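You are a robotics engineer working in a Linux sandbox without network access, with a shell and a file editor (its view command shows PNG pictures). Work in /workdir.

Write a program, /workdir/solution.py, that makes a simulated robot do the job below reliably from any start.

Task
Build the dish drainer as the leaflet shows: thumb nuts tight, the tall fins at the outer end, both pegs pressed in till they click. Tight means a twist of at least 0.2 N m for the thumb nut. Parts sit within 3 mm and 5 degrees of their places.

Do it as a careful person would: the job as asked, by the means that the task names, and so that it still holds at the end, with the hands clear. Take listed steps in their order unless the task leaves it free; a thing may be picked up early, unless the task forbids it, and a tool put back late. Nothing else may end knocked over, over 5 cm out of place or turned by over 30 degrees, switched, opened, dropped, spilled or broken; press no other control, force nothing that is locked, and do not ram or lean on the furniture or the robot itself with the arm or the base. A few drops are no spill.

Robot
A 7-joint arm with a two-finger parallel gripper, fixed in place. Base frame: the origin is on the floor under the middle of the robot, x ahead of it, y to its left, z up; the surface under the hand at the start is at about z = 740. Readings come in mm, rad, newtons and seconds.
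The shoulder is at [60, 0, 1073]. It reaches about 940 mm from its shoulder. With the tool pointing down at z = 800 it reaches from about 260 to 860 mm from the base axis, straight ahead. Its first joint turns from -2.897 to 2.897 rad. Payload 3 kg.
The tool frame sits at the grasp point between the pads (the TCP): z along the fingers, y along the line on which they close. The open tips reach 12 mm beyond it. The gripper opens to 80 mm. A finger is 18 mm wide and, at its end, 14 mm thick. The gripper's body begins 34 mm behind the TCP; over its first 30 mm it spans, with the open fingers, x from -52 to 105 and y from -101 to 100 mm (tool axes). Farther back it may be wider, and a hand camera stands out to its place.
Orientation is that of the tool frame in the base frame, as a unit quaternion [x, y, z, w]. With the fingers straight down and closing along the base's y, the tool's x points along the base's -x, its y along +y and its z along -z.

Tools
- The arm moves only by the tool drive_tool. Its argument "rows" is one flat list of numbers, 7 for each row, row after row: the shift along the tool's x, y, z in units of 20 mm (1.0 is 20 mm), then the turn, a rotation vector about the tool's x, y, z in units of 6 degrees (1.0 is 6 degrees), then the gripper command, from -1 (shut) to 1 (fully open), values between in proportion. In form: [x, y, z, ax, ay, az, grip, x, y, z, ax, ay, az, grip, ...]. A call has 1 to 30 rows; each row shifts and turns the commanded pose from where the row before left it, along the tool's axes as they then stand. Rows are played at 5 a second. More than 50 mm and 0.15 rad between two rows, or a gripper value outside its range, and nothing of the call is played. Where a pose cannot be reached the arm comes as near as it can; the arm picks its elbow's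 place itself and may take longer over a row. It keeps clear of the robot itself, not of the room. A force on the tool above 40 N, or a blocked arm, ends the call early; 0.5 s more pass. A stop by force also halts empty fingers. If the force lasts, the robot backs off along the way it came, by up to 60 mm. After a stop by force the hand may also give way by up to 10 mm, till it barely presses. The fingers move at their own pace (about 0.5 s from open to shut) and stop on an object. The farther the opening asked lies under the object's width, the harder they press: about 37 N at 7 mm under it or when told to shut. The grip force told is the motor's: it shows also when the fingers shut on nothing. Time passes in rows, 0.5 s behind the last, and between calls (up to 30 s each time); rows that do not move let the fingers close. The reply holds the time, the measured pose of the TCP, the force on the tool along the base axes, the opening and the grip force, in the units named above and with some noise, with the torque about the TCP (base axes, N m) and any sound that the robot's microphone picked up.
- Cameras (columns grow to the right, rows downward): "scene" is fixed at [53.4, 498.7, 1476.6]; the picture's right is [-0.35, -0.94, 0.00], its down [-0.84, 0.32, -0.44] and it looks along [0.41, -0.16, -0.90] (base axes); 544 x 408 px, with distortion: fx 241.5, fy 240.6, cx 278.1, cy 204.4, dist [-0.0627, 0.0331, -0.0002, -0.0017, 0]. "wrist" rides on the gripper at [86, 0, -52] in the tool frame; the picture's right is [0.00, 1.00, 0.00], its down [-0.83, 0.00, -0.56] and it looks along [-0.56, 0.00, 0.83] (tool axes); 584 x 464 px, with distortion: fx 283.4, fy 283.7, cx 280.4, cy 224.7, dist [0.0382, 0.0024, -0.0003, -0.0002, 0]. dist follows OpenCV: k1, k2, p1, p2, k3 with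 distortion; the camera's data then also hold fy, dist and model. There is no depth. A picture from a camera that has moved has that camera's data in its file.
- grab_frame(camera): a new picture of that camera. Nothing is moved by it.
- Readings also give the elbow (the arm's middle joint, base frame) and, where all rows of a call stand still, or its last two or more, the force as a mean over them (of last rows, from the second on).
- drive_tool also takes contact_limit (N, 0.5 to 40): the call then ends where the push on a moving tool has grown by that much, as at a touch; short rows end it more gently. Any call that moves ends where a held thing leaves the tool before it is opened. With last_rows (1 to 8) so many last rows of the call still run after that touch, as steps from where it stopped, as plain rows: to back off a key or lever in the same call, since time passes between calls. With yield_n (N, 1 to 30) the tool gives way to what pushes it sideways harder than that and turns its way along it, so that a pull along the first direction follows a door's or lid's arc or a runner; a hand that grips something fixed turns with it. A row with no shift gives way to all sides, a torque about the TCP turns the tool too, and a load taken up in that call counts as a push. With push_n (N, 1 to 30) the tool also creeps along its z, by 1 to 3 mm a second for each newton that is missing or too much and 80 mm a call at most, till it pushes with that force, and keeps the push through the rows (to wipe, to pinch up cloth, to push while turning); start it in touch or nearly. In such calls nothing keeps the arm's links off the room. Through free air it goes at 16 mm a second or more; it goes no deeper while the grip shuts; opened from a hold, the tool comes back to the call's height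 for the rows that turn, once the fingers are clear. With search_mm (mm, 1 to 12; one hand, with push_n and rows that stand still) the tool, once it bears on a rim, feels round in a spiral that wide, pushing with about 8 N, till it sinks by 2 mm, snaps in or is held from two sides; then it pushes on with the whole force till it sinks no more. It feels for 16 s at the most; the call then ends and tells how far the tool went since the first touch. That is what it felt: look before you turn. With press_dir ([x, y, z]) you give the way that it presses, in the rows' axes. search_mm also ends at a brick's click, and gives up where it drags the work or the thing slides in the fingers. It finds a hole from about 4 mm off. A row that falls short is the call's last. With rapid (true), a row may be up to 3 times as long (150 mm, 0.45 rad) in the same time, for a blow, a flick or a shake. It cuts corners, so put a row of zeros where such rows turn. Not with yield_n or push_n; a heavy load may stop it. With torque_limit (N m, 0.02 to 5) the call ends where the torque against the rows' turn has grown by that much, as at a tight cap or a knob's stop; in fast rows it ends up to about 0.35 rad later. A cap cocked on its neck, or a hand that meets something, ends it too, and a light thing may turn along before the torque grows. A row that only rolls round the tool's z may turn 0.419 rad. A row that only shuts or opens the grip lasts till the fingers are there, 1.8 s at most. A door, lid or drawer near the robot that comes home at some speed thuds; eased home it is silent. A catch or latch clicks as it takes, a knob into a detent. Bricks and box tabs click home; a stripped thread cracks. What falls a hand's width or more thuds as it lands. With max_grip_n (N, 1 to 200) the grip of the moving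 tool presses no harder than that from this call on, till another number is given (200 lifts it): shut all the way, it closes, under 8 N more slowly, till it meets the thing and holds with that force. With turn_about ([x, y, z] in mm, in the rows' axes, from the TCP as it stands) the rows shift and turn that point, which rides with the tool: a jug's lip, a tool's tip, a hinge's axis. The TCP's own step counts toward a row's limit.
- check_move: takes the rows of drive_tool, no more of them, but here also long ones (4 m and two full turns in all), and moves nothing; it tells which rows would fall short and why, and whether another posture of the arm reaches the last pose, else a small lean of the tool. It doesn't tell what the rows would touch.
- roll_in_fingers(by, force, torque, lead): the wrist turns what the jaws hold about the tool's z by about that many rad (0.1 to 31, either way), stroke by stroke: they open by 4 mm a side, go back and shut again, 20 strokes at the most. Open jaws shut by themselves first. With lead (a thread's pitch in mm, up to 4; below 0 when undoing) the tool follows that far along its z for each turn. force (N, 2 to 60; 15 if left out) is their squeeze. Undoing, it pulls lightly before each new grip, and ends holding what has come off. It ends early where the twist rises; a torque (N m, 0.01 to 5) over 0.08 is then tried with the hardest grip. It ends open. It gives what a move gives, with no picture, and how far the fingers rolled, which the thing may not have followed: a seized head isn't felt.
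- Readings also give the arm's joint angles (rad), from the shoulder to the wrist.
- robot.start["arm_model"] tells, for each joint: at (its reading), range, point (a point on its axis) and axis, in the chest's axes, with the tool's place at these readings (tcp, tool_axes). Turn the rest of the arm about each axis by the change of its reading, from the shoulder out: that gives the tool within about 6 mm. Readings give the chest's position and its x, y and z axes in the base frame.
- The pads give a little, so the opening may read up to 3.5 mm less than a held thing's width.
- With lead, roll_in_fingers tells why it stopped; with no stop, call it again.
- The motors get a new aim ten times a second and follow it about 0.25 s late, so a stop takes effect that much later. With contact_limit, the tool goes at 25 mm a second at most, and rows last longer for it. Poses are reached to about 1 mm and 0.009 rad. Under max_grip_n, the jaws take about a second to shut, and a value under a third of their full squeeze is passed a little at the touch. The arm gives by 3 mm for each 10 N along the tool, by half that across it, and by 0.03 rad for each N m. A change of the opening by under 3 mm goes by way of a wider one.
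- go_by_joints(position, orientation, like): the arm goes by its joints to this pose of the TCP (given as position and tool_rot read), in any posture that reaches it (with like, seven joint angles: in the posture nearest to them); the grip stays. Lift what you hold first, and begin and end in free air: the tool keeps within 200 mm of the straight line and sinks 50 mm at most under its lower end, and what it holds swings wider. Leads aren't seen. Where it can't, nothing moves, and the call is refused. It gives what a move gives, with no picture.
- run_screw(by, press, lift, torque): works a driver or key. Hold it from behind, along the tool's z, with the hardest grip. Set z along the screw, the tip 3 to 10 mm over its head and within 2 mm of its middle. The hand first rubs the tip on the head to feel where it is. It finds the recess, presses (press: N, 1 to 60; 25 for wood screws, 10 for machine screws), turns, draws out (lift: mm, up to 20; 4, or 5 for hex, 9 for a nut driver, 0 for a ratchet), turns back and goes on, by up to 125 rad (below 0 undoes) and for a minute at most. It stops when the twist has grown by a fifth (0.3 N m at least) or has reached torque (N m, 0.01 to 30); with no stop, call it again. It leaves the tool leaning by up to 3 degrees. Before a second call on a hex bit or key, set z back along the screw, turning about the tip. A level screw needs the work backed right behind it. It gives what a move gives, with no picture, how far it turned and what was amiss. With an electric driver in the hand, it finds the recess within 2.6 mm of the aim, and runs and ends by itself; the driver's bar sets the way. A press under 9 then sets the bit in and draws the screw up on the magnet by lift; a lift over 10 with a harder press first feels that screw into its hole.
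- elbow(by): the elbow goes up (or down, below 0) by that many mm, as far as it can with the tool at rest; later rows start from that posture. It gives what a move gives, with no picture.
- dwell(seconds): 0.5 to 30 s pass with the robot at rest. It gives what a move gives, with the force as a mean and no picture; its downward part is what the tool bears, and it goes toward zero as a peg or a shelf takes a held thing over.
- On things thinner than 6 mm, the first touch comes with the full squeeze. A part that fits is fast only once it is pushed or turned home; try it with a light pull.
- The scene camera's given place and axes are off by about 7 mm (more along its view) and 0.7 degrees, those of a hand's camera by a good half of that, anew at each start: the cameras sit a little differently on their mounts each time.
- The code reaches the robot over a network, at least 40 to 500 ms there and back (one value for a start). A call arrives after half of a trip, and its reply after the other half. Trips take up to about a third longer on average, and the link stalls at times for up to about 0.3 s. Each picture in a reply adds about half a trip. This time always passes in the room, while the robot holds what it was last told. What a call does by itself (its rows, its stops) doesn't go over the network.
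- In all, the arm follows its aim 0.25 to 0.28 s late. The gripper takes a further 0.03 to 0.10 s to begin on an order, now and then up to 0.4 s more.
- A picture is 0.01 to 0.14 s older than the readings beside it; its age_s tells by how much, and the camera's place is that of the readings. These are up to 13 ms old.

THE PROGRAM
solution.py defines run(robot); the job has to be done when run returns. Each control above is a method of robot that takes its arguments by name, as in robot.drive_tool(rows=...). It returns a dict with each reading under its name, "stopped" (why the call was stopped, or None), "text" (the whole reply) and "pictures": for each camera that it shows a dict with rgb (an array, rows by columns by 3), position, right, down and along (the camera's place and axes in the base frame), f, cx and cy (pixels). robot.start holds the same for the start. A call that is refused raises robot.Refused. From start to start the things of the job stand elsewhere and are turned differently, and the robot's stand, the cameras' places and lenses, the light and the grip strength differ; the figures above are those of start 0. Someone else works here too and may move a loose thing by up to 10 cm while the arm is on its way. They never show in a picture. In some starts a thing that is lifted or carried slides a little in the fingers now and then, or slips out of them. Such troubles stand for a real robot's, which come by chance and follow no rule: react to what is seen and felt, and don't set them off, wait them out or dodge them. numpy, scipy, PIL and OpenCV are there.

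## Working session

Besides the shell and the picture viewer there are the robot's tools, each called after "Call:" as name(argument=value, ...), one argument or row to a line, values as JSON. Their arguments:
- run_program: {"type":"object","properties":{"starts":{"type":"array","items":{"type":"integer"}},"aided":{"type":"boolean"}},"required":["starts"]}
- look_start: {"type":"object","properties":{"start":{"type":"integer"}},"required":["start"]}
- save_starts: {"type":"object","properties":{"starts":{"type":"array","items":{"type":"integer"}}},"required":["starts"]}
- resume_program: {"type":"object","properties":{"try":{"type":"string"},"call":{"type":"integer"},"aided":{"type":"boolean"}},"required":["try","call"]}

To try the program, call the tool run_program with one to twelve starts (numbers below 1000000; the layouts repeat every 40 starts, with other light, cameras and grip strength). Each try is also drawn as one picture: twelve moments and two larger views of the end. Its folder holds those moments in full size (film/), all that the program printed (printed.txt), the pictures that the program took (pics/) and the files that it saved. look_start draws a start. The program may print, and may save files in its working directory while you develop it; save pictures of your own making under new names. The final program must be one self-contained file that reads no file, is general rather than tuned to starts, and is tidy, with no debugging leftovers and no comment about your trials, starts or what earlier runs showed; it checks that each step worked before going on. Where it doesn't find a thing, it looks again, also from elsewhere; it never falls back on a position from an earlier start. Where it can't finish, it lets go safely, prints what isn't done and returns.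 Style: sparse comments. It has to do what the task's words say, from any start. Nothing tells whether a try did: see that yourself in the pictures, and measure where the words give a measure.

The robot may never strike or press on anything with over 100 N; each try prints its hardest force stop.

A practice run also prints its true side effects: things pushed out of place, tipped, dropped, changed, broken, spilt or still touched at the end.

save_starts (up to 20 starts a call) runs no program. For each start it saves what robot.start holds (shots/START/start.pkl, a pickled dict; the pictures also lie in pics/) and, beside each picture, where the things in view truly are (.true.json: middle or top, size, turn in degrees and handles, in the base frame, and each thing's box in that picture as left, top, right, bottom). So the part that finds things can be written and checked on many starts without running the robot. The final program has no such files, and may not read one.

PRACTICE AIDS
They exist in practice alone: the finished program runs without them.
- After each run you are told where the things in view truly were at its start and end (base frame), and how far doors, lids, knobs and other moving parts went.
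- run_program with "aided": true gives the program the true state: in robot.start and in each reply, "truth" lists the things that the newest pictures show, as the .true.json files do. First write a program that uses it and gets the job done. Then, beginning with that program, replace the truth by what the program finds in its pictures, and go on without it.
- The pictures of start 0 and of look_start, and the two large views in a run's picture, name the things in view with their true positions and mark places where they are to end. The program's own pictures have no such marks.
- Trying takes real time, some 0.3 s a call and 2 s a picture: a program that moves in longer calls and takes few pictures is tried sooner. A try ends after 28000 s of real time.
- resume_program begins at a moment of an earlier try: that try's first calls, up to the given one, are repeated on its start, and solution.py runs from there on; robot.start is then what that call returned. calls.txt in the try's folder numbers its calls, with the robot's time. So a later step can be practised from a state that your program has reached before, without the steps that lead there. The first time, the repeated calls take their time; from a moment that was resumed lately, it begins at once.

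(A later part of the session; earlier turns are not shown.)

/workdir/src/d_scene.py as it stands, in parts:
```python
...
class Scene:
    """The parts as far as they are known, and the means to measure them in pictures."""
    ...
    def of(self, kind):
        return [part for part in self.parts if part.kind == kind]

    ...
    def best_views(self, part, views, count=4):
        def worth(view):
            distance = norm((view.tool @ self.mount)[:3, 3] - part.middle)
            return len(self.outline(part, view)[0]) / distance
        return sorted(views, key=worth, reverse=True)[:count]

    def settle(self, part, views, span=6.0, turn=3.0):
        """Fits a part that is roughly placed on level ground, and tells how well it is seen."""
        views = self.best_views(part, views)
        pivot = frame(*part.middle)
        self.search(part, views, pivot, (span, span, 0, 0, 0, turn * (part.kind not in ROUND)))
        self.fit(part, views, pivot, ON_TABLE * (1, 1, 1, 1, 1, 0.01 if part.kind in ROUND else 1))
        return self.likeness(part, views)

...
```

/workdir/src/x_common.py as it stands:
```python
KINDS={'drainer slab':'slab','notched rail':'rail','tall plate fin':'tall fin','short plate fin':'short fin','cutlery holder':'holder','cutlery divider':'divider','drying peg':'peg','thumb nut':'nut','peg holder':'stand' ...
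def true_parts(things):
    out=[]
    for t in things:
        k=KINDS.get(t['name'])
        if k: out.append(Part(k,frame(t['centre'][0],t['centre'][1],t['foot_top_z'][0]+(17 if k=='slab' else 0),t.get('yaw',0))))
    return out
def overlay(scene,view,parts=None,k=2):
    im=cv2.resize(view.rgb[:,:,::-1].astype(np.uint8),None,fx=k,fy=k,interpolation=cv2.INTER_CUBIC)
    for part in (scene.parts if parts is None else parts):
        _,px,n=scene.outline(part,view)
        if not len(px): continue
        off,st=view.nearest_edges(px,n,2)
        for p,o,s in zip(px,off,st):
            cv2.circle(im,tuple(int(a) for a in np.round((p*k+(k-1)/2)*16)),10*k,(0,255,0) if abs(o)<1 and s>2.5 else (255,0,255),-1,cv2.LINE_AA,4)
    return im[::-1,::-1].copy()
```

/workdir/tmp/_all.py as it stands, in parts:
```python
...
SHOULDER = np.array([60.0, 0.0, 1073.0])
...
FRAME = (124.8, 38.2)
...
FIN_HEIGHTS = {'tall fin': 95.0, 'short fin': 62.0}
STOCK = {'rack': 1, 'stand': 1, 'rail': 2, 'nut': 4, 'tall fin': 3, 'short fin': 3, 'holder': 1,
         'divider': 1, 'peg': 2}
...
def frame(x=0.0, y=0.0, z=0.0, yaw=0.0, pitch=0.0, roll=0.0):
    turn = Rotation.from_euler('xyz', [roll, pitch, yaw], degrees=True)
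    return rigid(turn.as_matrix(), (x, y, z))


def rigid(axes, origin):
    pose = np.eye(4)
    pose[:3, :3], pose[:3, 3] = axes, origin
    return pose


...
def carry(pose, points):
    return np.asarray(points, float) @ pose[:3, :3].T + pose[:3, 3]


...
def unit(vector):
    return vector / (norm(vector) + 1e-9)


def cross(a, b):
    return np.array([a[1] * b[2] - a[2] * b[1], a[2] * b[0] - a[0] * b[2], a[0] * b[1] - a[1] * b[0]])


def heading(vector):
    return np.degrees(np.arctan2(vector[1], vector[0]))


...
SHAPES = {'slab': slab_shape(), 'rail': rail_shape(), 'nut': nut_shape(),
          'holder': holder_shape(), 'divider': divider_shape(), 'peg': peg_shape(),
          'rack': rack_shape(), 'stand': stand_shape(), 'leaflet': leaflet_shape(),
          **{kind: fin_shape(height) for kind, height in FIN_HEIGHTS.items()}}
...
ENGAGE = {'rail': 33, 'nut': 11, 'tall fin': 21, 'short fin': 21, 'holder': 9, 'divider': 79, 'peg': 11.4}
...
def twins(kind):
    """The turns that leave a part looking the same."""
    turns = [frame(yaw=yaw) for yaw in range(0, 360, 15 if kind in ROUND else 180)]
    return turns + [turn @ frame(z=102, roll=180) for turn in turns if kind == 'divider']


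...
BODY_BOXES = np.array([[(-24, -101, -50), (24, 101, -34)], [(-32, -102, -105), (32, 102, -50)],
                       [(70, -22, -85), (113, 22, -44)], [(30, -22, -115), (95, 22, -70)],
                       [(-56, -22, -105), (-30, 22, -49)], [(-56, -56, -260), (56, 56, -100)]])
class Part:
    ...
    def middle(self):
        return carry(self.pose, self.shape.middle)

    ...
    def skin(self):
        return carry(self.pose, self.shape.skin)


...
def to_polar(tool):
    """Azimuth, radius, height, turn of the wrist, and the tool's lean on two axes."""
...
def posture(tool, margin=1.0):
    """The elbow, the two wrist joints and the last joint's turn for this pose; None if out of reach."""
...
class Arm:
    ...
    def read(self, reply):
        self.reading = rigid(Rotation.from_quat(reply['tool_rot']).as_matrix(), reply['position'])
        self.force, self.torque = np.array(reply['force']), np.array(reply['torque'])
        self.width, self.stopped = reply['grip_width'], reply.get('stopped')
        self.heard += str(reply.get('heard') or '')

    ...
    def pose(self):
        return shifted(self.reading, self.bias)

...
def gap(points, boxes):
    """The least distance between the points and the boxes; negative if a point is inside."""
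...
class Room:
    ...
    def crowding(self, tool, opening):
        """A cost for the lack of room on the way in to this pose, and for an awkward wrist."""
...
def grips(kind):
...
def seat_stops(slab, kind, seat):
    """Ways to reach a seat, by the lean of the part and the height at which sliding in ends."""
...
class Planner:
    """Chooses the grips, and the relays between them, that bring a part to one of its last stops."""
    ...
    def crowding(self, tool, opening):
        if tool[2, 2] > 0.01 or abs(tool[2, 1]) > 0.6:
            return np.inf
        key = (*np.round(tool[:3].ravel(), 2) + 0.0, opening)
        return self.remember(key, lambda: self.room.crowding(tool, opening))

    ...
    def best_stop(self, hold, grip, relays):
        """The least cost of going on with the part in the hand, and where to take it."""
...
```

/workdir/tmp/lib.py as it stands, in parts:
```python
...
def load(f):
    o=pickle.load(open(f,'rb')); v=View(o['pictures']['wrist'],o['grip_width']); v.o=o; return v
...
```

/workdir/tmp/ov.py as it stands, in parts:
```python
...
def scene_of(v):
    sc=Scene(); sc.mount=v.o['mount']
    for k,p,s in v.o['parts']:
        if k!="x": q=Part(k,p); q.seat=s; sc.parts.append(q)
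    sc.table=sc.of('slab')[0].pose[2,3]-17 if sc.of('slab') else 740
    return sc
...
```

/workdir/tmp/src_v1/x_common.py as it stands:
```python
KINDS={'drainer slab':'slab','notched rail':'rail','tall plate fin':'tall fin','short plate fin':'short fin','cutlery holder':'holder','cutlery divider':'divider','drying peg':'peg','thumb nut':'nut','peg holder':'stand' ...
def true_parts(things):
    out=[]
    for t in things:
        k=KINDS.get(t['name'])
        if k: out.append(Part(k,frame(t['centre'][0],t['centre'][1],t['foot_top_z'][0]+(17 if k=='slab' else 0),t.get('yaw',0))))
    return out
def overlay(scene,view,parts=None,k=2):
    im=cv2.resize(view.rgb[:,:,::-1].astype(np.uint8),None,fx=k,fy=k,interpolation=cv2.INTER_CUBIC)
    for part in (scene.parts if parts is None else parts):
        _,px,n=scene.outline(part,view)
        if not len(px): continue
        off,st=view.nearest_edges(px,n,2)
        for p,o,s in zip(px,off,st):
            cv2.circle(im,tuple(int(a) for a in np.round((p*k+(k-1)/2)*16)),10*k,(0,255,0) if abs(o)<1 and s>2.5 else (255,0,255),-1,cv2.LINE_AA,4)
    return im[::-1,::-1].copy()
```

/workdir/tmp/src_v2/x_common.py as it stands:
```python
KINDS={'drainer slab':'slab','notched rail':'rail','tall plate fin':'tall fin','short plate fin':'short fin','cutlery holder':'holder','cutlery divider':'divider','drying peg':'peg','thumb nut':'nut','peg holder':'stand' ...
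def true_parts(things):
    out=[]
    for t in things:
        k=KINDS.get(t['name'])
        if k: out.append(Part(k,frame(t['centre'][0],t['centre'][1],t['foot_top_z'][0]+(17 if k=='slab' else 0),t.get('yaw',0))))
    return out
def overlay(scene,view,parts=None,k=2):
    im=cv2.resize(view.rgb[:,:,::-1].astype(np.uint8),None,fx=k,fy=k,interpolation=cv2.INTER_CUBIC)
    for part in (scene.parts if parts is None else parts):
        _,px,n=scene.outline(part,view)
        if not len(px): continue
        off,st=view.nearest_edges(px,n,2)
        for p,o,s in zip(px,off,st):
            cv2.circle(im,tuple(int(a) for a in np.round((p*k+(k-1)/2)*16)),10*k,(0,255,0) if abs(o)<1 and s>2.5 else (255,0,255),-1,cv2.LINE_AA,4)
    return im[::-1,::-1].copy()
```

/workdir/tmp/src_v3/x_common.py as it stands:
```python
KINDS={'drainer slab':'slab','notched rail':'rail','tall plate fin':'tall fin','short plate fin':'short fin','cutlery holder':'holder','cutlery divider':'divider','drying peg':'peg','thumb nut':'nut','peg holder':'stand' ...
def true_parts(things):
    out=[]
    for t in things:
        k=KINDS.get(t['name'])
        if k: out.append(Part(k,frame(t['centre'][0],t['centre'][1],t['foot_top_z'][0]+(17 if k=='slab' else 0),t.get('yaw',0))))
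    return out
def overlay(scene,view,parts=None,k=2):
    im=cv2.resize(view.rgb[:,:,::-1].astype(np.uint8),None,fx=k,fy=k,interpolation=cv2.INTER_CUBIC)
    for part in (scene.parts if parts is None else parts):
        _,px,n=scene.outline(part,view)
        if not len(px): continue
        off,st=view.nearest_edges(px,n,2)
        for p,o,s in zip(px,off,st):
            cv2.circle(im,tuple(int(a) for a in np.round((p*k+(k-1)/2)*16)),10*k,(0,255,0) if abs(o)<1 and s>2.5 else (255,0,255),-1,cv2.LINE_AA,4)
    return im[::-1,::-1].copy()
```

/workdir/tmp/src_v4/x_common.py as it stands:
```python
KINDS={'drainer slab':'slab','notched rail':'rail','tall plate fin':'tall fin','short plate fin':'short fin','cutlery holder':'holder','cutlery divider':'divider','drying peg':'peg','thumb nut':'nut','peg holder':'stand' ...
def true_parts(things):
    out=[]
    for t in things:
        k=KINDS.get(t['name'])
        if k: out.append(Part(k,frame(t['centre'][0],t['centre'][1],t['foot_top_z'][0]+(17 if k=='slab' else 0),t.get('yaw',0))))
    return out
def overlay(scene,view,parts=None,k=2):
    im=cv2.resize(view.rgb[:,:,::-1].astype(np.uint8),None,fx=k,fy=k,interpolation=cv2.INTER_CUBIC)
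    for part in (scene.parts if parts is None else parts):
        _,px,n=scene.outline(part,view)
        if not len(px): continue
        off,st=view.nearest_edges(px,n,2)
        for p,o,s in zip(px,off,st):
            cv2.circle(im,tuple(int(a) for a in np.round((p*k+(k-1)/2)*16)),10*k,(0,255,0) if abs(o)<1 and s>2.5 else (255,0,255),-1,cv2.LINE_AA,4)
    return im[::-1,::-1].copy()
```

```bash
cd /workdir; cat tmp/lib.py tmp/c5.py tmp/ov.py tmp/jd.py tmp/upset_tail.py; grep -n "" runs/028_start84/log.txt | head -50 | cut -c1-200
```

```text
import glob,pickle,time,sys,os
_src=''.join(open(f).read() for f in sorted(glob.glob('/workdir/src/[a-w]_*.py')))
open('/workdir/tmp/_all.py','w').write(_src)
exec(compile(_src,'/workdir/tmp/_all.py','exec'))
np.set_printoptions(suppress=True,precision=2,linewidth=200)
def note(*a): print(*a) if 'QUIET' not in os.environ else 0
exec(open('/workdir/src/x_common.py').read())
def load(f):
    o=pickle.load(open(f,'rb')); v=View(o['pictures']['wrist'],o['grip_width']); v.o=o; return v
STARTS=(0,1,3,4,8,10,12,22,24,30,32,38)
def survey(s): return [load(f'/workdir/runs/009_start{s}/{n}.pkl') for n in 'v0 v1 v2 v3 v4 v5 c0 c1 c2 c3'.split()]
def truths(views):
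    seen={}
    for v in views:
        for t in v.o.get('truth',[]): seen[(t['name'],tuple(t['centre']))]=t
    return list(seen.values())
GT=pickle.load(open('/workdir/tmp/gt.pkl','rb'))
def gt_scene(s):
    sc=Scene(); sc.mount=GT[s][0].copy(); sc.parts=[Part(k,p) for k,p in GT[s][1]]; sc.table=sc.of('slab')[0].pose[2,3]-17; return sc
import os; os.environ['QUIET']='1'
exec(open('/workdir/tmp/lib.py').read())
for s in (map(int,sys.argv[1:]) if len(sys.argv)>1 else STARTS):
    g=gt_scene(s); V=survey(s); sc=Scene(); sc.balance(V[:6]); t=time.time()
    slab=spot_slab(sc,V[:6]); sc.parts=[slab]; lf=spot_leaflet(sc,V[:6],slab); sc.parts.append(lf)
    c=calibrate(sc,slab,V); sc.settle(lf,V); take_stock(sc,V,slab.pose[:3,3],620)
    bad=[]
    for p in g.parts:
        c2=[norm(q.middle-p.middle) for q in sc.of(p.kind)]
        if not c2 or min(c2)>2: bad.append((p.kind,round(min(c2,default=99),1)))
    st=sc.of('stand'); d=sc.of('divider')
    print(s,'%.2f'%c,bad,[k for k in STOCK if sc.lacks(k)],[carry(inv(st[0].pose),p.pose[:3,3]).round(1) for p in d+sc.of('peg')] if st else None,'%.0fs'%(time.time()-t),flush=True)
exec(open('/workdir/tmp/lib.py').read())
# ov.py out cols scale files...
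def scene_of(v):
    sc=Scene(); sc.mount=v.o['mount']
    for k,p,s in v.o['parts']:
        if k!="x": q=Part(k,p); q.seat=s; sc.parts.append(q)
    sc.table=sc.of('slab')[0].pose[2,3]-17 if sc.of('slab') else 740
    return sc
if __name__=='__main__':
    out,cols,k=sys.argv[1],int(sys.argv[2]),float(sys.argv[3]); ims=[]
    for f in sys.argv[4:]:
        v=load(f); im=cv2.resize(overlay(scene_of(v),v,[] if 'RAW' in os.environ else None),None,fx=k/2,fy=k/2,interpolation=cv2.INTER_AREA)
        cv2.putText(im,f.split('/')[-1][:-4],(3,16),0,0.55,(0,0,255),2); ims.append(im)
    while len(ims)%cols: ims.append(np.zeros_like(ims[0]))
    cv2.imwrite(out,np.vstack([np.hstack(ims[i:i+cols]) for i in range(0,len(ims),cols)]))
# jd.py RUN...: true errors of the parts at the end of aided runs
import glob,pickle,sys,numpy as np
N=[27.0*(i-2.5)-72 for i in range(6)]
SEAT={'notched rail':[(-72,y,11) for y in(-45,45)],'thumb nut':[(-72+x,y,30) for x in(-104,104) for y in(-45,45)],'tall plate fin':[(x,0,49) for x in N[:3]],
'short plate fin':[(x,0,32.5) for x in N[3:]],'cutlery holder':[(124.8,38.2,41)],'cutlery divider':[(124.8,38.2,54.5)],'drying peg':[(85,-42,50.2),(160,-42,50.2)]}
for d in sorted(sum([glob.glob('/workdir/runs/%s*'%a) for a in sys.argv[1:]],[])):
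    got={}
    for f in sorted(glob.glob(d+'/p*.pkl'))[-8:]:
        o=pickle.load(open(f,'rb')); T=o.get('truth',[]); S=[t for t in T if t['name']=='drainer slab']
        if not S: continue
        s=[p for k,p,_ in o['parts'] if k=='slab'][0]
        for t in T:
            if t['name'] in SEAT:
                p=(np.array(t['centre'])-[*S[0]['centre'][:2],757])@s[:3,:3]; e=[p-q for q in SEAT[t['name']]]; i=int(np.argmin(np.linalg.norm(e,axis=1)))
                got[t['name'],i]=(e[i],t['tilt'],(t['yaw']-S[0]['yaw']+90)%180-90 if t['name'] not in('thumb nut','drying peg') else 0)
    bad=['%s%d %s t%s y%d'%(k[0].split()[0],k[1],e.round(1),ti,y) for k,(e,ti,y) in sorted(got.items()) if np.linalg.norm(e)>1.9 or ti>2 or abs(y)>2]
    print(d.split('/')[-1],len(got),'; '.join(bad)[:200])

# exercises the paths for parts that are found again in their seats
import random as _r
_fin=Job.finish; _press=Hand.press; _done=set()
def finish(self,part,seat):
    n=sum(p.seat is not None for p in self.scene.of(part.kind)); key=(part.kind,n)
    if key not in _done and key in(('nut',0),('rail',1),('tall fin',1),('holder',0),('divider',0),('peg',0),('peg',1)):
        _done.add(key); note('  WARN TEST forget',key); self.forget(part); return
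    _fin(self,part,seat)
    if key not in _done and key==('nut',1) and part in self.scene.parts:
        _done.add(key); note('  WARN TEST forget tight'); self.forget(part); self.counts['second tries']=2
def press(self):
    if 'p' not in _done: _done.add('p'); note('  WARN TEST no press'); return
    _press(self)
_lg=Hand.let_go
def let_go(self,opening,stop=None):
    _lg(self,opening,None)
Job.finish=finish; Hand.press=press; Hand.let_go=let_go
_ss=seat_stops
1:   5   [p0003]
2:   7   [p0005]
3:   9   [p0007]
4:  12   [p0009]
5:  14   [p0011]
6:  16   [p0013]
7:  28   [p0015]
8:  31   [p0017]
9:  34   [p0019]
10:  37   [p0021]
11:  37 mount [ 6.1 -2.6  1.   0.1  0.  -0.3] table 740.09 10
12:  37   rack [210.1 753.5 752.1] ['s', 't', 's', 's', 's', 't']
13:  37   found stand [535.1 141.6 758.1] 0.59
14:  37   slot divider [500.1 185.1 809.1] [-0.  0. 10.] 0.78
15:  37   slot peg [534.9 142.  808.3] [-0. -0. 10.] 0.73
16:  37   slot peg [569.9  98.1 808.3] [-0.  0. 10.] 0.94
17:  37   slot divider [569.8  97.5 809.1] [ 0. -0. 10.] 0.00
18:  37   slot peg [534.9 142.  808.3] [ 0.  0. 10.] 0.74
19:  37   slot peg [493.5 178.7 808.2] [ 0. -0. 10.] 0.17
20:  37   found holder [802.2 225.  781.1] 0.76
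21:  37   found rail [322.8 181.6 751.1] 0.93
22:  37   found rail [157.2 396.3 751.3] 0.91
23:  37   found nut [444.2  24.3 748. ] 0.94
24:  37   found nut [586.9 -55.6 748.1] 0.89
25:  37   found nut [  8.7 521.2 748. ] 0.87
26:  37   found nut [ 98.6 598.  748. ] 0.89
27:  70   [p0023]
28:  75   [p0025]
29:  77   [p0027]
30:  81   [p0029]
31:  85   [p0031]
32:  88   [p0033]
33:  92   [p0035]
34:  96   [p0037]
35:  99   [p0039]
36: 102   [p0041]
37: 106   [p0043]
38: 109   [p0045]
39: 112   [p0047]
40: 115   [p0049]
41: 117   [p0051]
42: 121   [p0053]
43: 123   [p0055]
44: 126   [p0057]
45: 130   [p0059]
46: 132   [p0061]
47: 135   [p0063]
48: 139   [p0065]
49: 142   [p0067]
50: 145   [p0069]
```

```bash
cd /workdir; cat > tmp/q.py <<'E'
exec(open('/workdir/tmp/lib.py').read())
for f in ('p0731','p0751','p0753'):
    v=load(f'runs/028_start123/{f}.pkl'); o=v.o
    print(f,[k for k in o], o['position'], o.get('joint_angles') or o.get('joints'), o.get('elbow'))
    print(to_polar(v.tool), posture(v.tool))
print(o['text'][:1500])
E
python3 tmp/q.py; sed -n 730,752p runs/028_start123/calls.txt; python3 - <<'E'
import pickle
o=pickle.load(open('/workdir/shots/0/start.pkl','rb')); print(o['arm_model'])
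E
```

```text
p0731 ['stopped', 'text', 'time_s', 'position', 'tool_rot', 'force', 'mean force', 'torque', 'grip_width', 'grip_force', 'joint angles', 'elbow', "joints allow a turn about the tool's z of", 'chest position', 'chest axes', 'stops so far', 'truth', 'pictures', 'taken', 'mount', 'tint', 'parts', 'held'] [537.1, -17.9, 883.4] None [184.8, 79.1, 1363.8]
[ -2.06 478.47 884.06   4.85   6.69   0.16] (array([ 181.39,   -7.19, 1376.12]), array([ 451.8 ,  -23.21, 1091.66]), array([ 537.89,  -41.3 , 1089.65]), np.float64(15.183055098579928))
p0751 ['stopped', 'text', 'time_s', 'position', 'tool_rot', 'force', 'torque', 'grip_width', 'grip_force', 'joint angles', 'elbow', "joints allow a turn about the tool's z of", 'chest position', 'chest axes', 'stops so far', 'truth', 'pictures', 'taken', 'mount', 'tint', 'parts', 'held'] [679.5, -391.7, 878.7] None [381.1, 11.6, 1127.1]
[-32.21 733.36 879.36  22.66   4.46 -10.98] (array([ 284.21, -145.04, 1261.05]), array([ 570.42, -330.2 , 1065.88]), array([ 638.64, -383.42, 1081.94]), np.float64(28.060993428425377))
p0753 ['stopped', 'text', 'time_s', 'position', 'tool_rot', 'force', 'torque', 'grip_width', 'grip_force', 'joint angles', 'elbow', "joints allow a turn about the tool's z of", 'chest position', 'chest axes', 'stops so far', 'truth', 'pictures', 'taken', 'mount', 'tint', 'parts', 'held'] [685.9, -391.6, 844.8] None [383.8, 11.0, 1101.4]
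[-31.94 738.86 845.75  22.4    4.4  -11.  ] (array([ 296.26, -150.92, 1240.55]), array([ 576.93, -330.2 , 1032.28]), array([ 645.16, -383.4 , 1048.34]), np.float64(28.070579868936704))
taken
730 1248.6 s drive_tool
731 1248.7 s grab_frame
732 1252.7 s drive_tool
733 1253.9 s drive_tool
734 1254.8 s drive_tool
735 1256.8 s drive_tool
736 1257.6 s drive_tool
737 1258.9 s drive_tool
738 1259.8 s drive_tool
739 1261.2 s drive_tool
740 1262.1 s drive_tool
741 1263.5 s drive_tool
742 1264.4 s drive_tool
743 1265.4 s drive_tool
744 1266.8 s drive_tool
745 1268.0 s drive_tool
746 1268.9 s drive_tool
747 1270.2 s drive_tool
748 1272.2 s drive_tool
749 1274.1 s drive_tool
750 1275.5 s drive_tool
751 1275.7 s grab_frame
752 1278.1 s drive_tool
{'at': [0.2131, -0.53285, 0.01484, 2.59181, 0.00855, 1.08298, 0.22183], 'range': [[-2.86234, 2.86234], [-1.72788, 1.72788], [-2.86234, 2.86234], [0.10472, 3.03687], [-2.86234, 2.86234], [-0.57596, 3.12414], [-3.64774, 2.07694]], 'point': [[60.0, 0.0, 0.0], [60.0, 0.0, 0.0], [-96.9, -33.9, 272.2], [-27.7, -17.7, 314.1], [340.7, 66.1, 206.9], [340.7, 66.1, 206.9], [426.6, 85.4, 99.8]], 'axis': [[0.0, 0.0, 1.0], [-0.2114, 0.9774, 0.0], [-0.4965, -0.1074, 0.8614], [-0.2238, 0.9746, -0.0075], [0.8616, 0.1943, -0.469], [-0.22, 0.9755, 0.0], [-0.0003, -0.0001, -1.0]], 'slides': [False, False, False, False, False, False, False], 'tcp': [426.5, 85.4, -0.2], 'tool_axes': [[-1.0, 0.0001, 0.0003], [0.0001, 1.0, -0.0001], [-0.0003, -0.0001, -1.0]]}
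```

```bash
cd /workdir; cat > tmp/elb.py <<'E'
import os; os.environ['QUIET']='1'
exec(open('/workdir/tmp/lib.py').read())
for d in sorted(sum([glob.glob('/workdir/runs/%s*'%a) for a in sys.argv[1:]],[])):
    out=[]
    for f in sorted(glob.glob(d+'/p*.pkl'))[::3]:
        o=pickle.load(open(f,'rb'))
        tool=rigid(Rotation.from_quat(o['tool_rot']).as_matrix(),o['position'])
        j=posture(tool,-3)
        if j is None: out.append(np.nan); continue
        e=np.array(o['elbow'])-SHOULDER; m=j[0]-SHOULDER; ax=unit(j[1]-SHOULDER)
        e-=ax*(e@ax); m-=ax*(m@ax)
        out.append(np.degrees(np.arctan2(cross(m,e)@ax,m@e)))
    print(d[-8:],' '.join('%.0f'%x for x in out))
E
python3 tmp/elb.py 028 | cut -c1-260
```

```text
start109 -5 6 -2 1 3 -6 3 5 -1 1 6 22 17 24 26 28 22 30 10 14 36 15 21 22 28 28 16 20 25 23 13 26 16 23 17 29 31 24 -0 14 29 36 24 38 30 38 48 40 49 39 44 59 46 51 63 49 54 63 59 56 70 72 73 75 77 72 71 73 78 81 84 87
start114 -1 9 -6 -2 -1 -8 3 6 12 1 4 -0 14 17 7 35 5 17 15 20 41 18 13 22 18 19 19 26 29 27 24 22 24 25 32 26 14 26 33 17 19 25 22 23 27 29 36 27 41 33 37 43 43 37 43 47 30 31
start115 8 -5 1 2 6 3 10 13 15 4 11 30 31 35 34 36 34 39 15 33 38 18 29 27 31 38 16 21 32 31 14 25 14 30 18 38 41 31 14 3 0 -15 19 4 39 0 -24 -19
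start116 -7 5 -2 1 1 -1 15 18 11 -5 11 49 30 36 40 44 38 44 34 30 51 28 28 38 41 38 33 43 36 36 40 36 42 45 32 47 31 33 33 32 37 33 24 35 39 30 38 42 50 45 45 49 47 51 53 50 58 62 50 63 71 77 76 76 74 79 82 71 77
start117 -10 3 1 4 6 -3 18 18 11 1 13 44 42 39 41 47 40 45 36 42 54 32 36 40 42 44 36 44 41 37 40 40 39 43 25 21 20 25 26 20 28 16 30 28 33
start118 -7 5 0 2 11 19 3 6 14 17 19 5 33 6 13 12 15 39 17 11 18 14 12 14 20 23 18 16 14 17 3 4 5 8 11 14 18 17 21 12 6 10 17 18 18 22 26 31
start119 8 -4 0 4 10 2 11 14 19 5 10 29 21 20 26 29 6 18 12 10 43 23 27 31 34 37 21 26 30 29 18 28 18 26 15 33 36 22 2 16 33 16 24 38 20 27 45 54 54
start120 -8 4 1 4 8 7 9 15 21 6 7 31 15 14 19 10 6 19 9 16 41 20 31 28 31 40 16 18 32 32 17 30 27 37 27 41 43 52 49 46 44 36 40 52 26 32 47 40 43 48 46 40 32 39 33 27 37 42 44 46 56 59 60
start121 6 -5 8 16 22 6 -3 4 38 25 31 36 19 33 41 33 57 41 45 24 32 59 39 28 49 59 39 42 47 49 47 42 50 47 53 55 26 50 45 52 53 51 37 49 50 45 35 38 37 38 30 36 47 38 28 31 23 27 26 31 33 39 40 23 29 17 26 31 37 40 43 47 52
start122 13 -1 0 0 -22 -9 32 30 30 23 35 37 -25 -20 -39 -34 -39 -43 -56 -55 -27 -42 -49 -54 -48 -47 -18 -14 -45 -40 -26 -26 -40 -40 -45 -41 -20 -26 -10 -14 -33 -28 -30 21 -30 4 17 0 0 7 8 -3
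start123 -5 6 1 2 -7 -8 -10 -8 1 -1 -0 3 8 20 30 29 31 40 36 24 49 19 27 -24 -17 -25 -8 -17 -33 -35 -17 -78 -73 -72 -67 -73 -71 -64 -74 -70 -54 -65 -74 -63 -71 -68 -52 -46 -37
_start84 -5 5 0 2 4 2 1 -0 3 -5 -15 34 15 12 11 5 -9 -20 -15 35
```

```bash
cd /workdir; cat > tmp/fins.py <<'E'
import os; os.environ['QUIET']='1'
exec(open('/workdir/tmp/lib.py').read())
for d in sorted(sum([glob.glob('/workdir/runs/%s*'%a) for a in sys.argv[1:]],[])):
    F=sorted(glob.glob(d+'/p*.pkl')); V=[load(f) for f in F[:10]]; o=pickle.load(open(F[10],'rb'))
    sc=Scene(); sc.mount=o['mount']; sc.tint=o['tint']; sc.parts=[Part(k,p) for k,p,s in o['parts']]
    if not sc.of('rack'): print(d,'no rack'); continue
    rack=sc.of('rack')[0]; close=sc.best_views(rack,V,6); out=[]
    for fin in sc.parts:
        if fin.kind in FIN_HEIGHTS:
            k0,p0=fin.kind,fin.pose; l=[]
            for kind in FIN_HEIGHTS:
                fin.kind,fin.shape,fin.pose=kind,SHAPES[kind],p0
                l.append(sc.settle(fin,close,2,.5))
            fin.kind,fin.shape,fin.pose=k0,SHAPES[k0],p0
            out.append('%s %.2f/%.2f'%(k0[0],*l))
    print(d[-8:],rack.middle.round(),' | '.join(out),flush=True)
E
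OMP_NUM_THREADS=1 python3 tmp/fins.py 028 027; python3 tmp/ov.py tmp/o.png 3 1 runs/028_start84/p0011.pkl runs/028_start84/p0013.pkl runs/028_start84/p0009.pkl runs/028_start84/p0023.pkl runs/028_start84/p0025.pkl runs/028_start84/p0027.pkl
```

```text
start102 [233. 738. 753.] s 0.39/0.84 | t 0.89/0.55 | t 0.90/0.57 | s 0.36/0.90 | s 0.50/0.85 | t 0.94/0.75
start103 [312. 711. 753.] s 0.57/0.92 | t 0.92/0.50 | t 0.92/0.52 | s 0.39/0.88 | s 0.57/0.88 | t 0.90/0.62
start104 [211. 708. 753.] s 0.40/0.80 | t 0.93/0.49 | t 0.91/0.56 | s 0.48/0.85 | s 0.38/0.89 | t 0.90/0.56
start105 [212. 706. 753.] s 0.48/0.83 | t 0.94/0.59 | t 0.94/0.53 | s 0.53/0.92 | s 0.42/0.93 | t 0.92/0.45
start106 [215. 736. 752.] s 0.45/0.88 | t 0.94/0.52 | t 0.88/0.53 | s 0.35/0.81 | s 0.51/0.92 | t 0.93/0.56
start107 [266. 670. 753.] s 0.41/0.83 | t 0.94/0.50 | t 0.95/0.57 | s 0.44/0.89 | s 0.46/0.92 | t 0.94/0.62
start108 [275. 614. 752.] s 0.30/0.83 | t 0.93/0.55 | t 0.92/0.55 | s 0.38/0.88 | s 0.52/0.92 | t 0.89/0.57
start109 [298. 633. 753.] s 0.44/0.84 | t 0.94/0.48 | t 0.97/0.54 | s 0.36/0.92 | s 0.39/0.94 | t 0.88/0.56
start110 [333. 717. 753.] s 0.36/0.84 | t 0.92/0.49 | t 0.90/0.64 | s 0.45/0.90 | s 0.42/0.89 | t 0.84/0.52
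start111 [575. 511. 753.] s 0.36/0.85 | t 0.93/0.49 | t 0.92/0.47 | s 0.38/0.86 | s 0.39/0.91 | t 0.85/0.57
start112 [623. 338. 752.] s 0.46/0.85 | t 0.82/0.51 | t 0.94/0.53 | s 0.51/0.92 | s 0.47/0.95 | t 0.88/0.58
start113 [247. 709. 752.] s 0.44/0.81 | t 0.88/0.48 | t 0.88/0.58 | s 0.37/0.84 | s 0.48/0.87 | t 0.90/0.61
start109 [298. 633. 752.] s 0.43/0.83 | t 0.93/0.48 | t 0.97/0.54 | s 0.38/0.92 | s 0.37/0.94 | t 0.89/0.54
start114 [210. 612. 752.] s 0.35/0.85 | t 0.92/0.59 | t 0.91/0.60 | s 0.60/0.94 | s 0.48/0.87 | t 0.91/0.58
start115 [604. 492. 753.] s 0.40/0.87 | t 0.94/0.62 | t 0.90/0.68 | s 0.36/0.86 | s 0.43/0.87 | t 0.93/0.62
start116 [258. 540. 752.] s 0.46/0.85 | t 0.90/0.68 | t 0.94/0.70 | s 0.48/0.92 | s 0.49/0.94 | t 0.87/0.59
start117 [309. 604. 752.] s 0.45/0.81 | t 0.90/0.63 | t 0.93/0.69 | s 0.31/0.94 | s 0.42/0.95 | t 0.94/0.59
start118 [225. 732. 753.] s 0.38/0.82 | t 0.94/0.53 | t 0.96/0.56 | s 0.49/0.86 | s 0.38/0.91 | t 0.91/0.51
start119 [614. 459. 753.] s 0.44/0.81 | t 0.94/0.50 | t 0.97/0.52 | s 0.39/0.92 | s 0.35/0.95 | t 0.97/0.59
start120 [183. 737. 752.] s 0.43/0.77 | t 0.85/0.51 | t 0.93/0.65 | s 0.43/0.87 | s 0.55/0.96 | t 0.91/0.53
start121 [294. 580. 752.] s 0.39/0.83 | t 0.95/0.60 | t 0.92/0.49 | s 0.40/0.92 | s 0.39/0.93 | t 0.94/0.65
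start122 [195. 672. 752.] s 0.44/0.90 | t 0.92/0.54 | t 0.95/0.72 | s 0.50/0.92 | s 0.53/0.85 | t 0.89/0.60
start123 [549. 348. 752.] s 0.53/0.89 | t 0.90/0.54 | t 0.92/0.51 | s 0.52/0.92 | s 0.40/0.93 | t 0.92/0.51
_start84 [210. 754. 752.] s 0.41/0.83 | t 0.83/0.60 | s 0.89/0.88 | s 0.53/0.74 | s 0.44/0.92 | t 0.89/0.72
```

View /workdir/tmp/o.png

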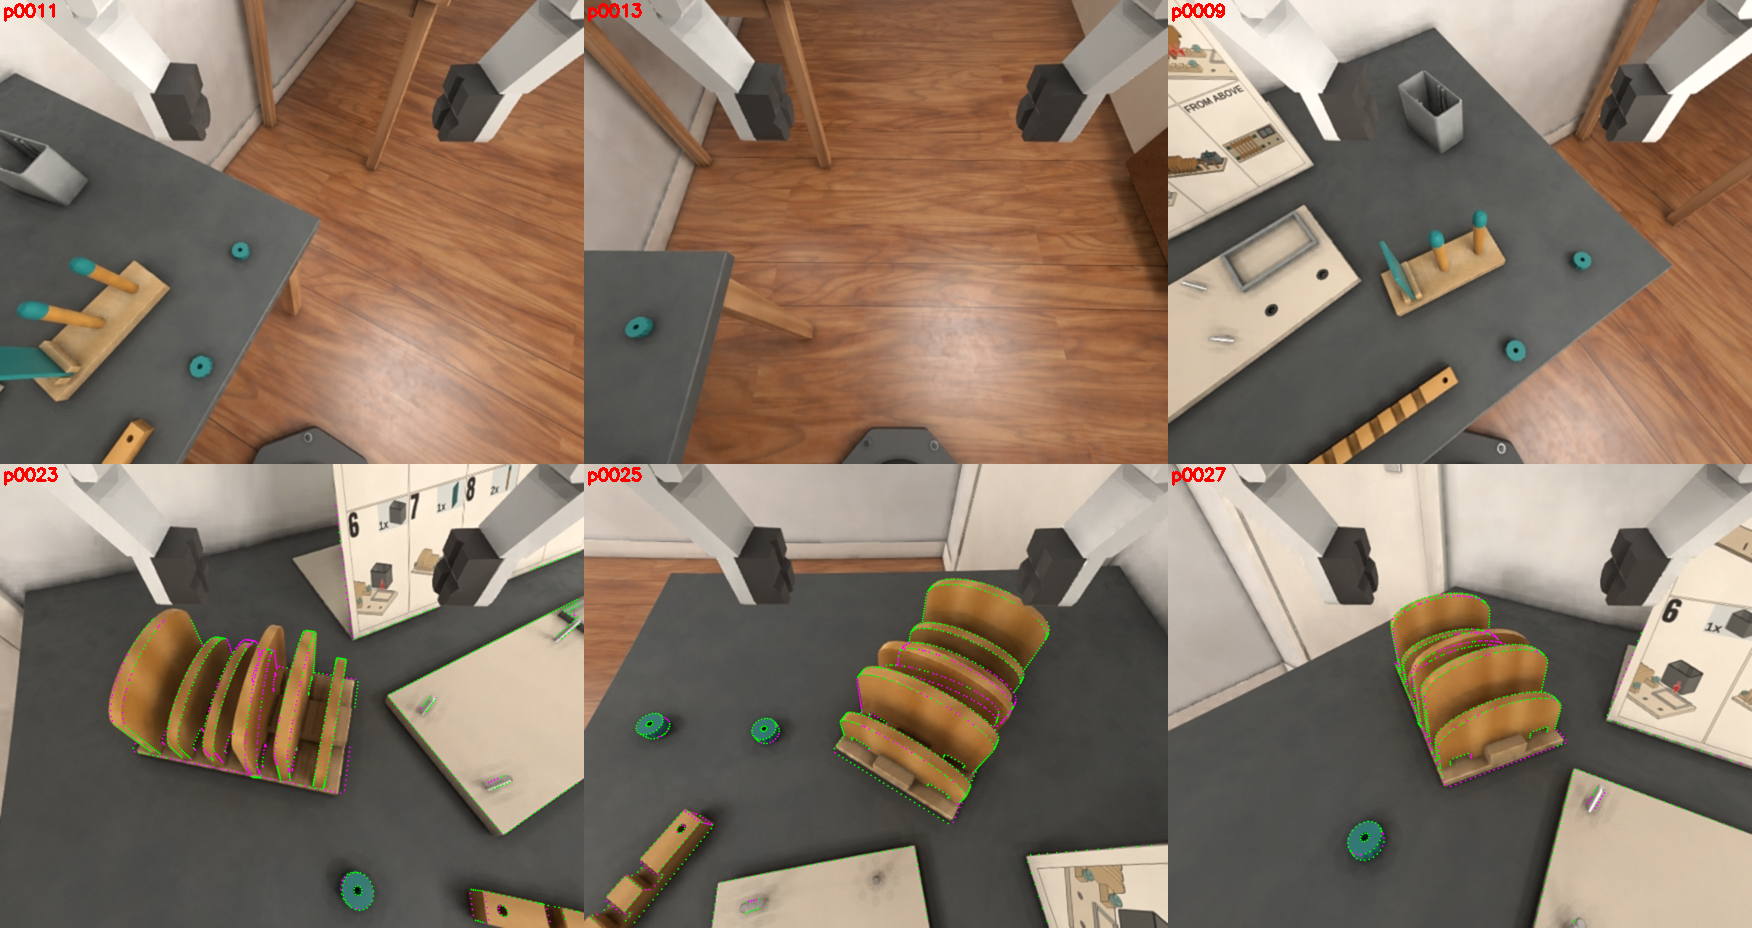

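```bash
cd /workdir; grep -n "pick holder" runs/028_start117/log.txt | head -2; awk '/pick holder/{f=1} f' runs/028_start117/log.txt | cut -c1-200 | head -70; python3 tmp/ov.py tmp/o.png 3 1 $(ls runs/028_start117/p07[5-9]*.pkl | head -9)
```

```text
352:1468 pick holder [861.6 173.1 781. ] w 3 at [48.  8. 74.] tool [-50.   0. -19.] cost 9
369:1527 pick holder [870.2 169.4 780.9] w 3 at [48.  0. 74.] tool [-52. -10. -26.] cost 10
1468 pick holder [861.6 173.1 781. ] w 3 at [48.  8. 74.] tool [-50.   0. -19.] cost 9
1473   [p0767]
1473   GONE holder [861.6 173.1 781. ]
1474   SETBACK something has been moved
1478   [p0770]
1480   [p0772]
1484   [p0774]
1484   slab [ 0.1 -0.2 -0.1] 1.00 100
1499   [p0776]
1504   [p0778]
1507   [p0780]
1507   slab [-0.2 -0.1 -0.1] 0.92 274
1507   fallen holder [871. 169. 781.] up [ 0. -0. 10.] 0.89 1.07
1522   [p0782]
1524   [p0784]
1527   [p0786]
1527   fallen holder [870. 169. 781.] up [ 0. -0. 10.] 0.82 0.98
1527 pick holder [870.2 169.4 780.9] w 3 at [48.  0. 74.] tool [-52. -10. -26.] cost 10
1537   [p0788]
1537   seen 0.68 [ 0.5  0.2  0.1 -0.   0.  -0. ]
1540   [p0790]
1540   seen 0.53 [-0.3  0.3  0.1 -0.   0.   0. ]
1544   width 27.1 [-0.4  0.   1.7] [ 0.6 -0.1 -5.2  0.3 -0.   0.2] stopped in row 10: the force on the tool changed by as much as was asked; the commanded pose now lies on the row's line, as far along
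1548   SETBACK the holder could not be picked up
1551   [p0796]
1553   [p0798]
1557   [p0800]
1557   slab [ 0.2 -0.1 -0. ] 1.00 92
1571   [p0802]
1576   [p0804]
1579   [p0806]
1579   slab [0.  0.2 0. ] 0.96 274
1579   fallen holder [873. 169. 781.] up [ 0. -0. 10.] 0.88 1.06
1596   [p0808]
1598   [p0810]
1602   [p0812]
1602   fallen holder [872. 169. 781.] up [ 0. -0. 10.] 0.82 0.99
1602 pick holder [872.1 168.9 780.9] w 3 at [48.  0. 74.] tool [128. -10. -26.] cost 10
1615   [p0814]
1615   seen 0.83 [-1.5 -0.3  0.1  0.   0.  -0.3]
1618   [p0816]
1618   seen 0.81 [ 0.4  0.1  0.1  0.  -0.  -0.1]
1622   width 26.8 [0.5 0.2 2.1] [ 0.9  0.2 -4.  -0.5 -0.1 -0.2] stopped in row 11: the force on the tool changed by as much as was asked; the commanded pose now lies on the row's line, as far along as
1626   SETBACK the holder could not be picked up
1632   [p0822]
1634   [p0824]
1638   [p0826]
1638   slab [-0. -0. -0.] 1.00 88
1653   [p0828]
1658   [p0830]
1661   [p0832]
1661   slab [-0.1  0.1 -0. ] 0.90 274
1661   fallen holder [873. 168. 781.] up [ 0. -0. 10.] 0.88 1.05
1676   [p0834]
1678   [p0836]
1682   [p0838]
1682   fallen holder [872. 168. 781.] up [ 0. -0. 10.] 0.81 0.97
1682 pick holder [872.5 168.1 780.9] w 3 at [48.  8. 74.] tool [-52. -11. -26.] cost 10
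1692   [p0840]
1692   seen 0.69 [ 0.3  0.6  0.2 -0.   0.  -0.2]
1695   [p0842]
1695   seen 0.66 [ 0.1 -0.1  0.1 -0.   0.   0.1]
1699   width 26.9 [ 0.3  0.9 -0.3] [ 1.  -0.1 -4.9  0.2  0.   0.2] stopped in row 11: the force on the tool changed by as much as was asked; the commanded pose now lies on the row's line, as far along
1703   SETBACK the holder could not be picked up
1706   [p0848]
1709   [p0850]
1712   [p0852]
1712   slab [-0.1  0.   0. ] 1.00 88
1727   [p0854]
1732   [p0856]
```

View /workdir/tmp/o.png

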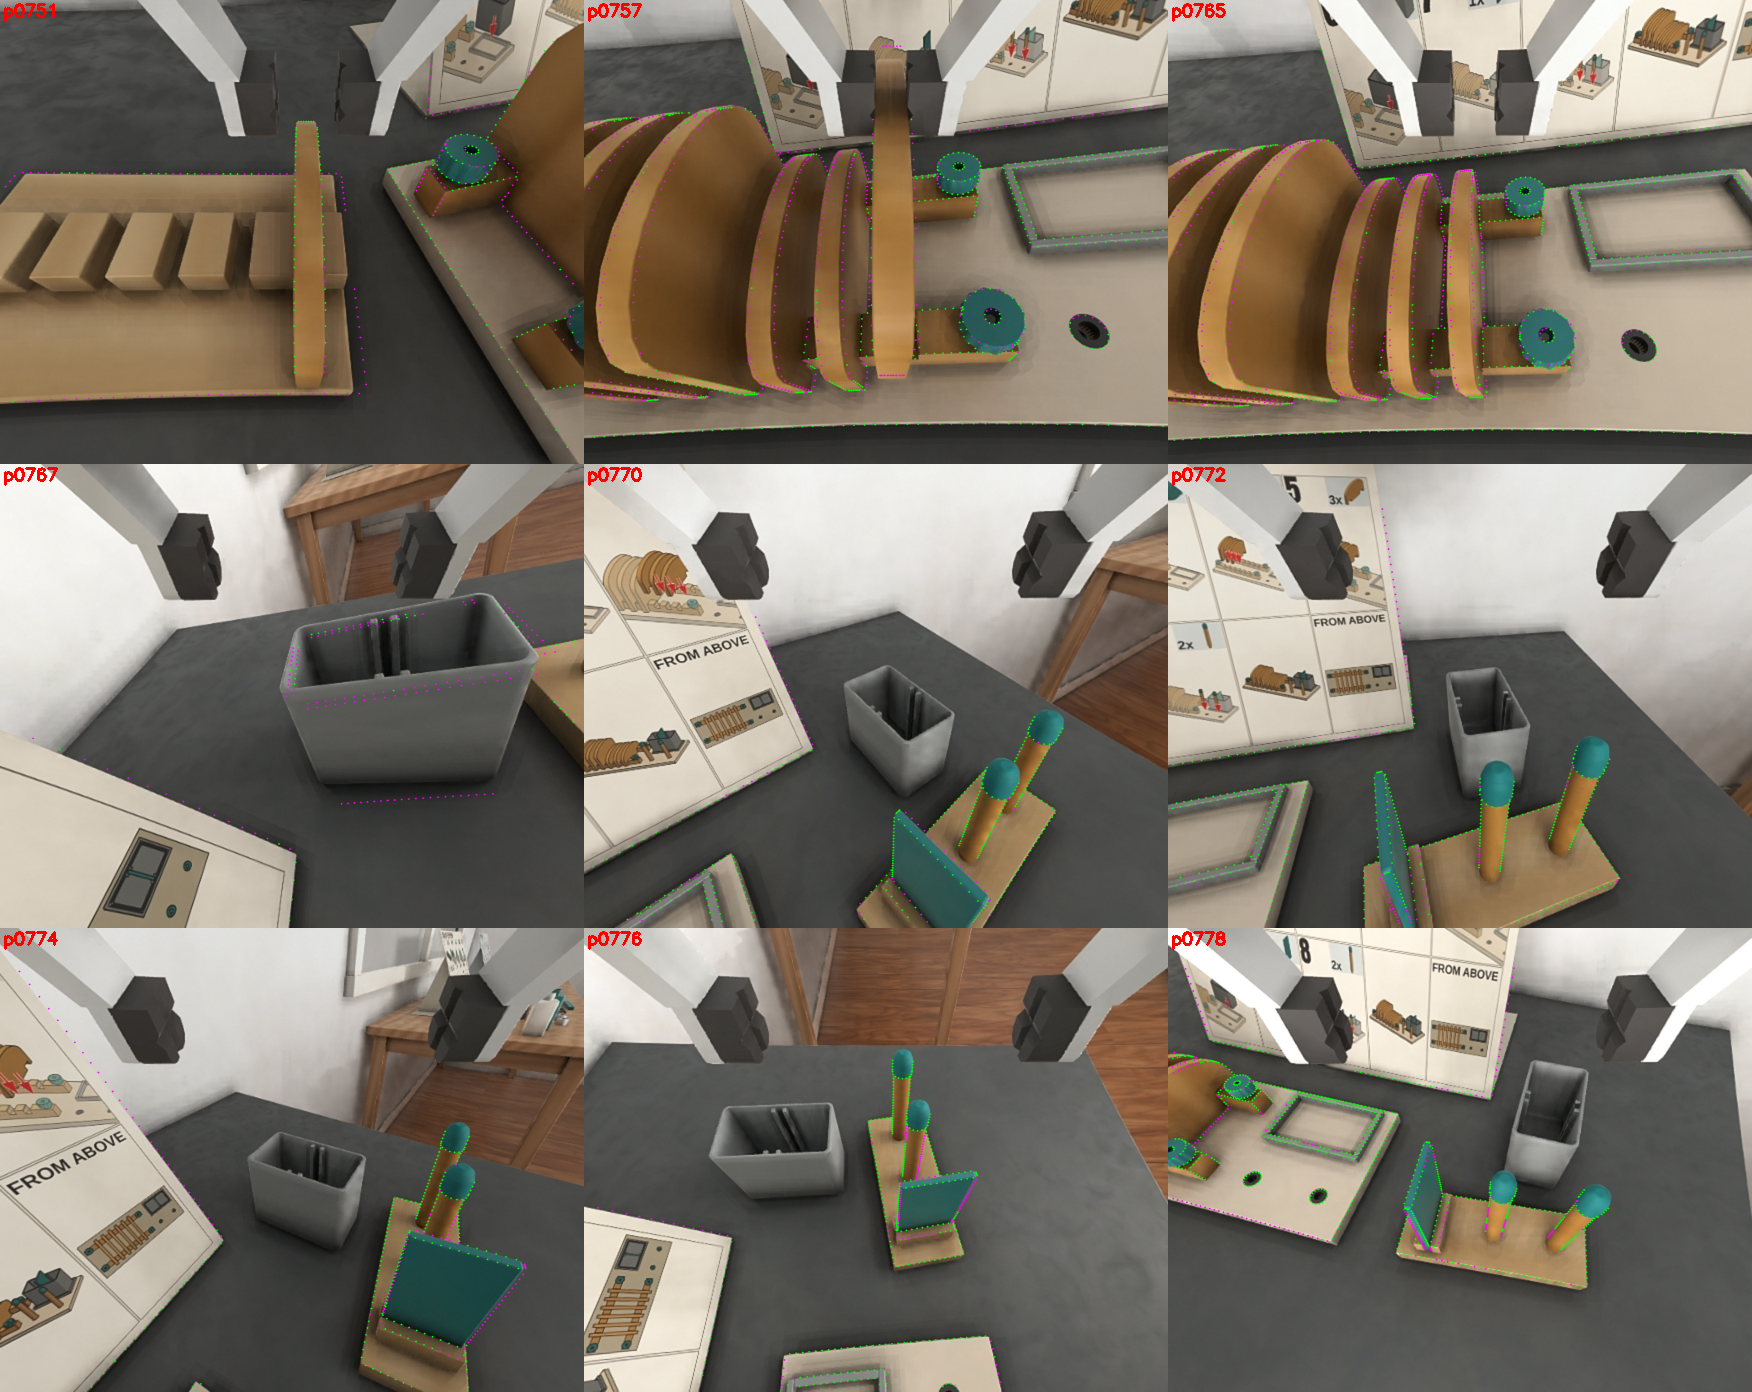

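```bash
cd /workdir; cat tmp/pl.py; cat > tmp/q.py <<'E'
exec(open('/workdir/tmp/lib.py').read())
exec(open('/workdir/tmp/ov.py').read().split("if __name__")[0].split('\n',1)[1])
v=load('runs/028_start117/p0816.pkl'); sc=scene_of(v); h=sc.of('holder')[0]
sc.border=cv2.convexHull(np.float32(np.vstack([part.skin[:, :2] for part in sc.parts])))
print([ (t['name'],t['centre'],t['yaw']) for t in v.o['truth'] if 'cutlery holder' in t['name']],h.middle,heading(h.pose[:3,0]))
for kind in STOCK:
    if kind in ENGAGE:
        g=[gap(carry(inv(x.approach),SHAPES[kind].skin),BODY_BOXES) for x in grips(kind)]
        print(kind,len(g),np.sum(np.array(g)<3))
stops=seat_stops(sc.of('slab')[0],'holder',frame(*FRAME))
P=Planner(sc,h,stops)
for g in P.grips:
    for tw in twins('holder'):
        c=P.crowding(h.pose@tw@g.approach,g.opening)
        if c<np.inf: print(g.width,g.pose[:3,3].round(),'%.1f %.1f'%(g.cost,c),'own gap %.1f'%gap(carry(inv(g.approach),h.shape.skin),BODY_BOXES),to_polar(h.pose@tw@g.approach)[3:].round(),'%.1f'%P.best_stop(g.pose,g,0)[0])
E
python3 tmp/q.py | head -70
```

```text
__name__='x'; exec(open('/workdir/tmp/ov.py').read())
for i,(d,pic,kind,parts,table,border) in enumerate(pickle.load(open('/workdir/tmp/cases.pkl','rb'))):
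    if sys.argv[1:] and str(i) not in sys.argv[1:]: continue
    sc=Scene(); sc.table,sc.border=table,border
    for k,p,s in parts: q=Part(k,p); q.seat=s; sc.parts.append(q)
    part=sc.parts[-1]; slab=sc.of('slab')[0]
    seat=next(s for k,s in STEPS if k==kind and not any(q.seat is not None and np.allclose(q.seat,s) for q in sc.parts))
    t=time.time(); P=Planner(sc,part,seat_stops(slab,kind,seat)); res='NOWAY'
    for relays in range(4):
        c,g,pose=P.best_grip(part.pose,relays)
        if g:
            st=P.best_stop(g.pose,g,relays)[1]
            res=f'relays {relays} cost {c:.0f} w {g.width} at {g.pose[:3,3].round()} tool {to_polar(pose@g.approach)[3:].round()} -> {st.base and st.base.kind} up {st.pose[2,:3].round(1)}'; break
    else:
        n=[g.width for g in P.grips if any(P.crowding(part.pose@tw@g.approach,g.opening)<np.inf for tw in twins(kind))]
        res+=f' first grips {len(n)} {set(n)}'
    print(i,d[-7:],kind,part.pose[2,:3].round(1),res,'%.0fs'%(time.time()-t),flush=True)
    if 'NOWAY' in res:
        t=time.time()
        try: tool,shift=plan_drag(sc,part); print('     drag',(tool[:3,3]-part.middle).round(),shift.round(),'space',cKDTree(Room(sc,part).cloud[:,:2]).query((part.skin+shift)[:,:2])[0].min().round(),'%.0fs'%(time.time()-t))
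        except Failed as e: print('     no drag')
[('cutlery holder', [872.0, 169.0, 781.0], -132.0)] [871.41 167.6  781.04] 48.455372218070345
rail 928 8
nut 324 0
tall fin 759 0
short fin 850 0
holder 434 54
divider 276 0
peg 196 0
3 [48.  0. 74.] 10.3 3.0 own gap -6.9 [128. -10. -26.] 1.0
3 [48.  0. 74.] 10.3 2.9 own gap -6.9 [-52. -10. -26.] 1.0
3 [48.  8. 74.] 10.4 5.6 own gap -6.0 [128. -11. -26.] 1.0
3 [48.  8. 74.] 10.4 5.6 own gap -6.0 [-52. -11. -26.] 1.0
```

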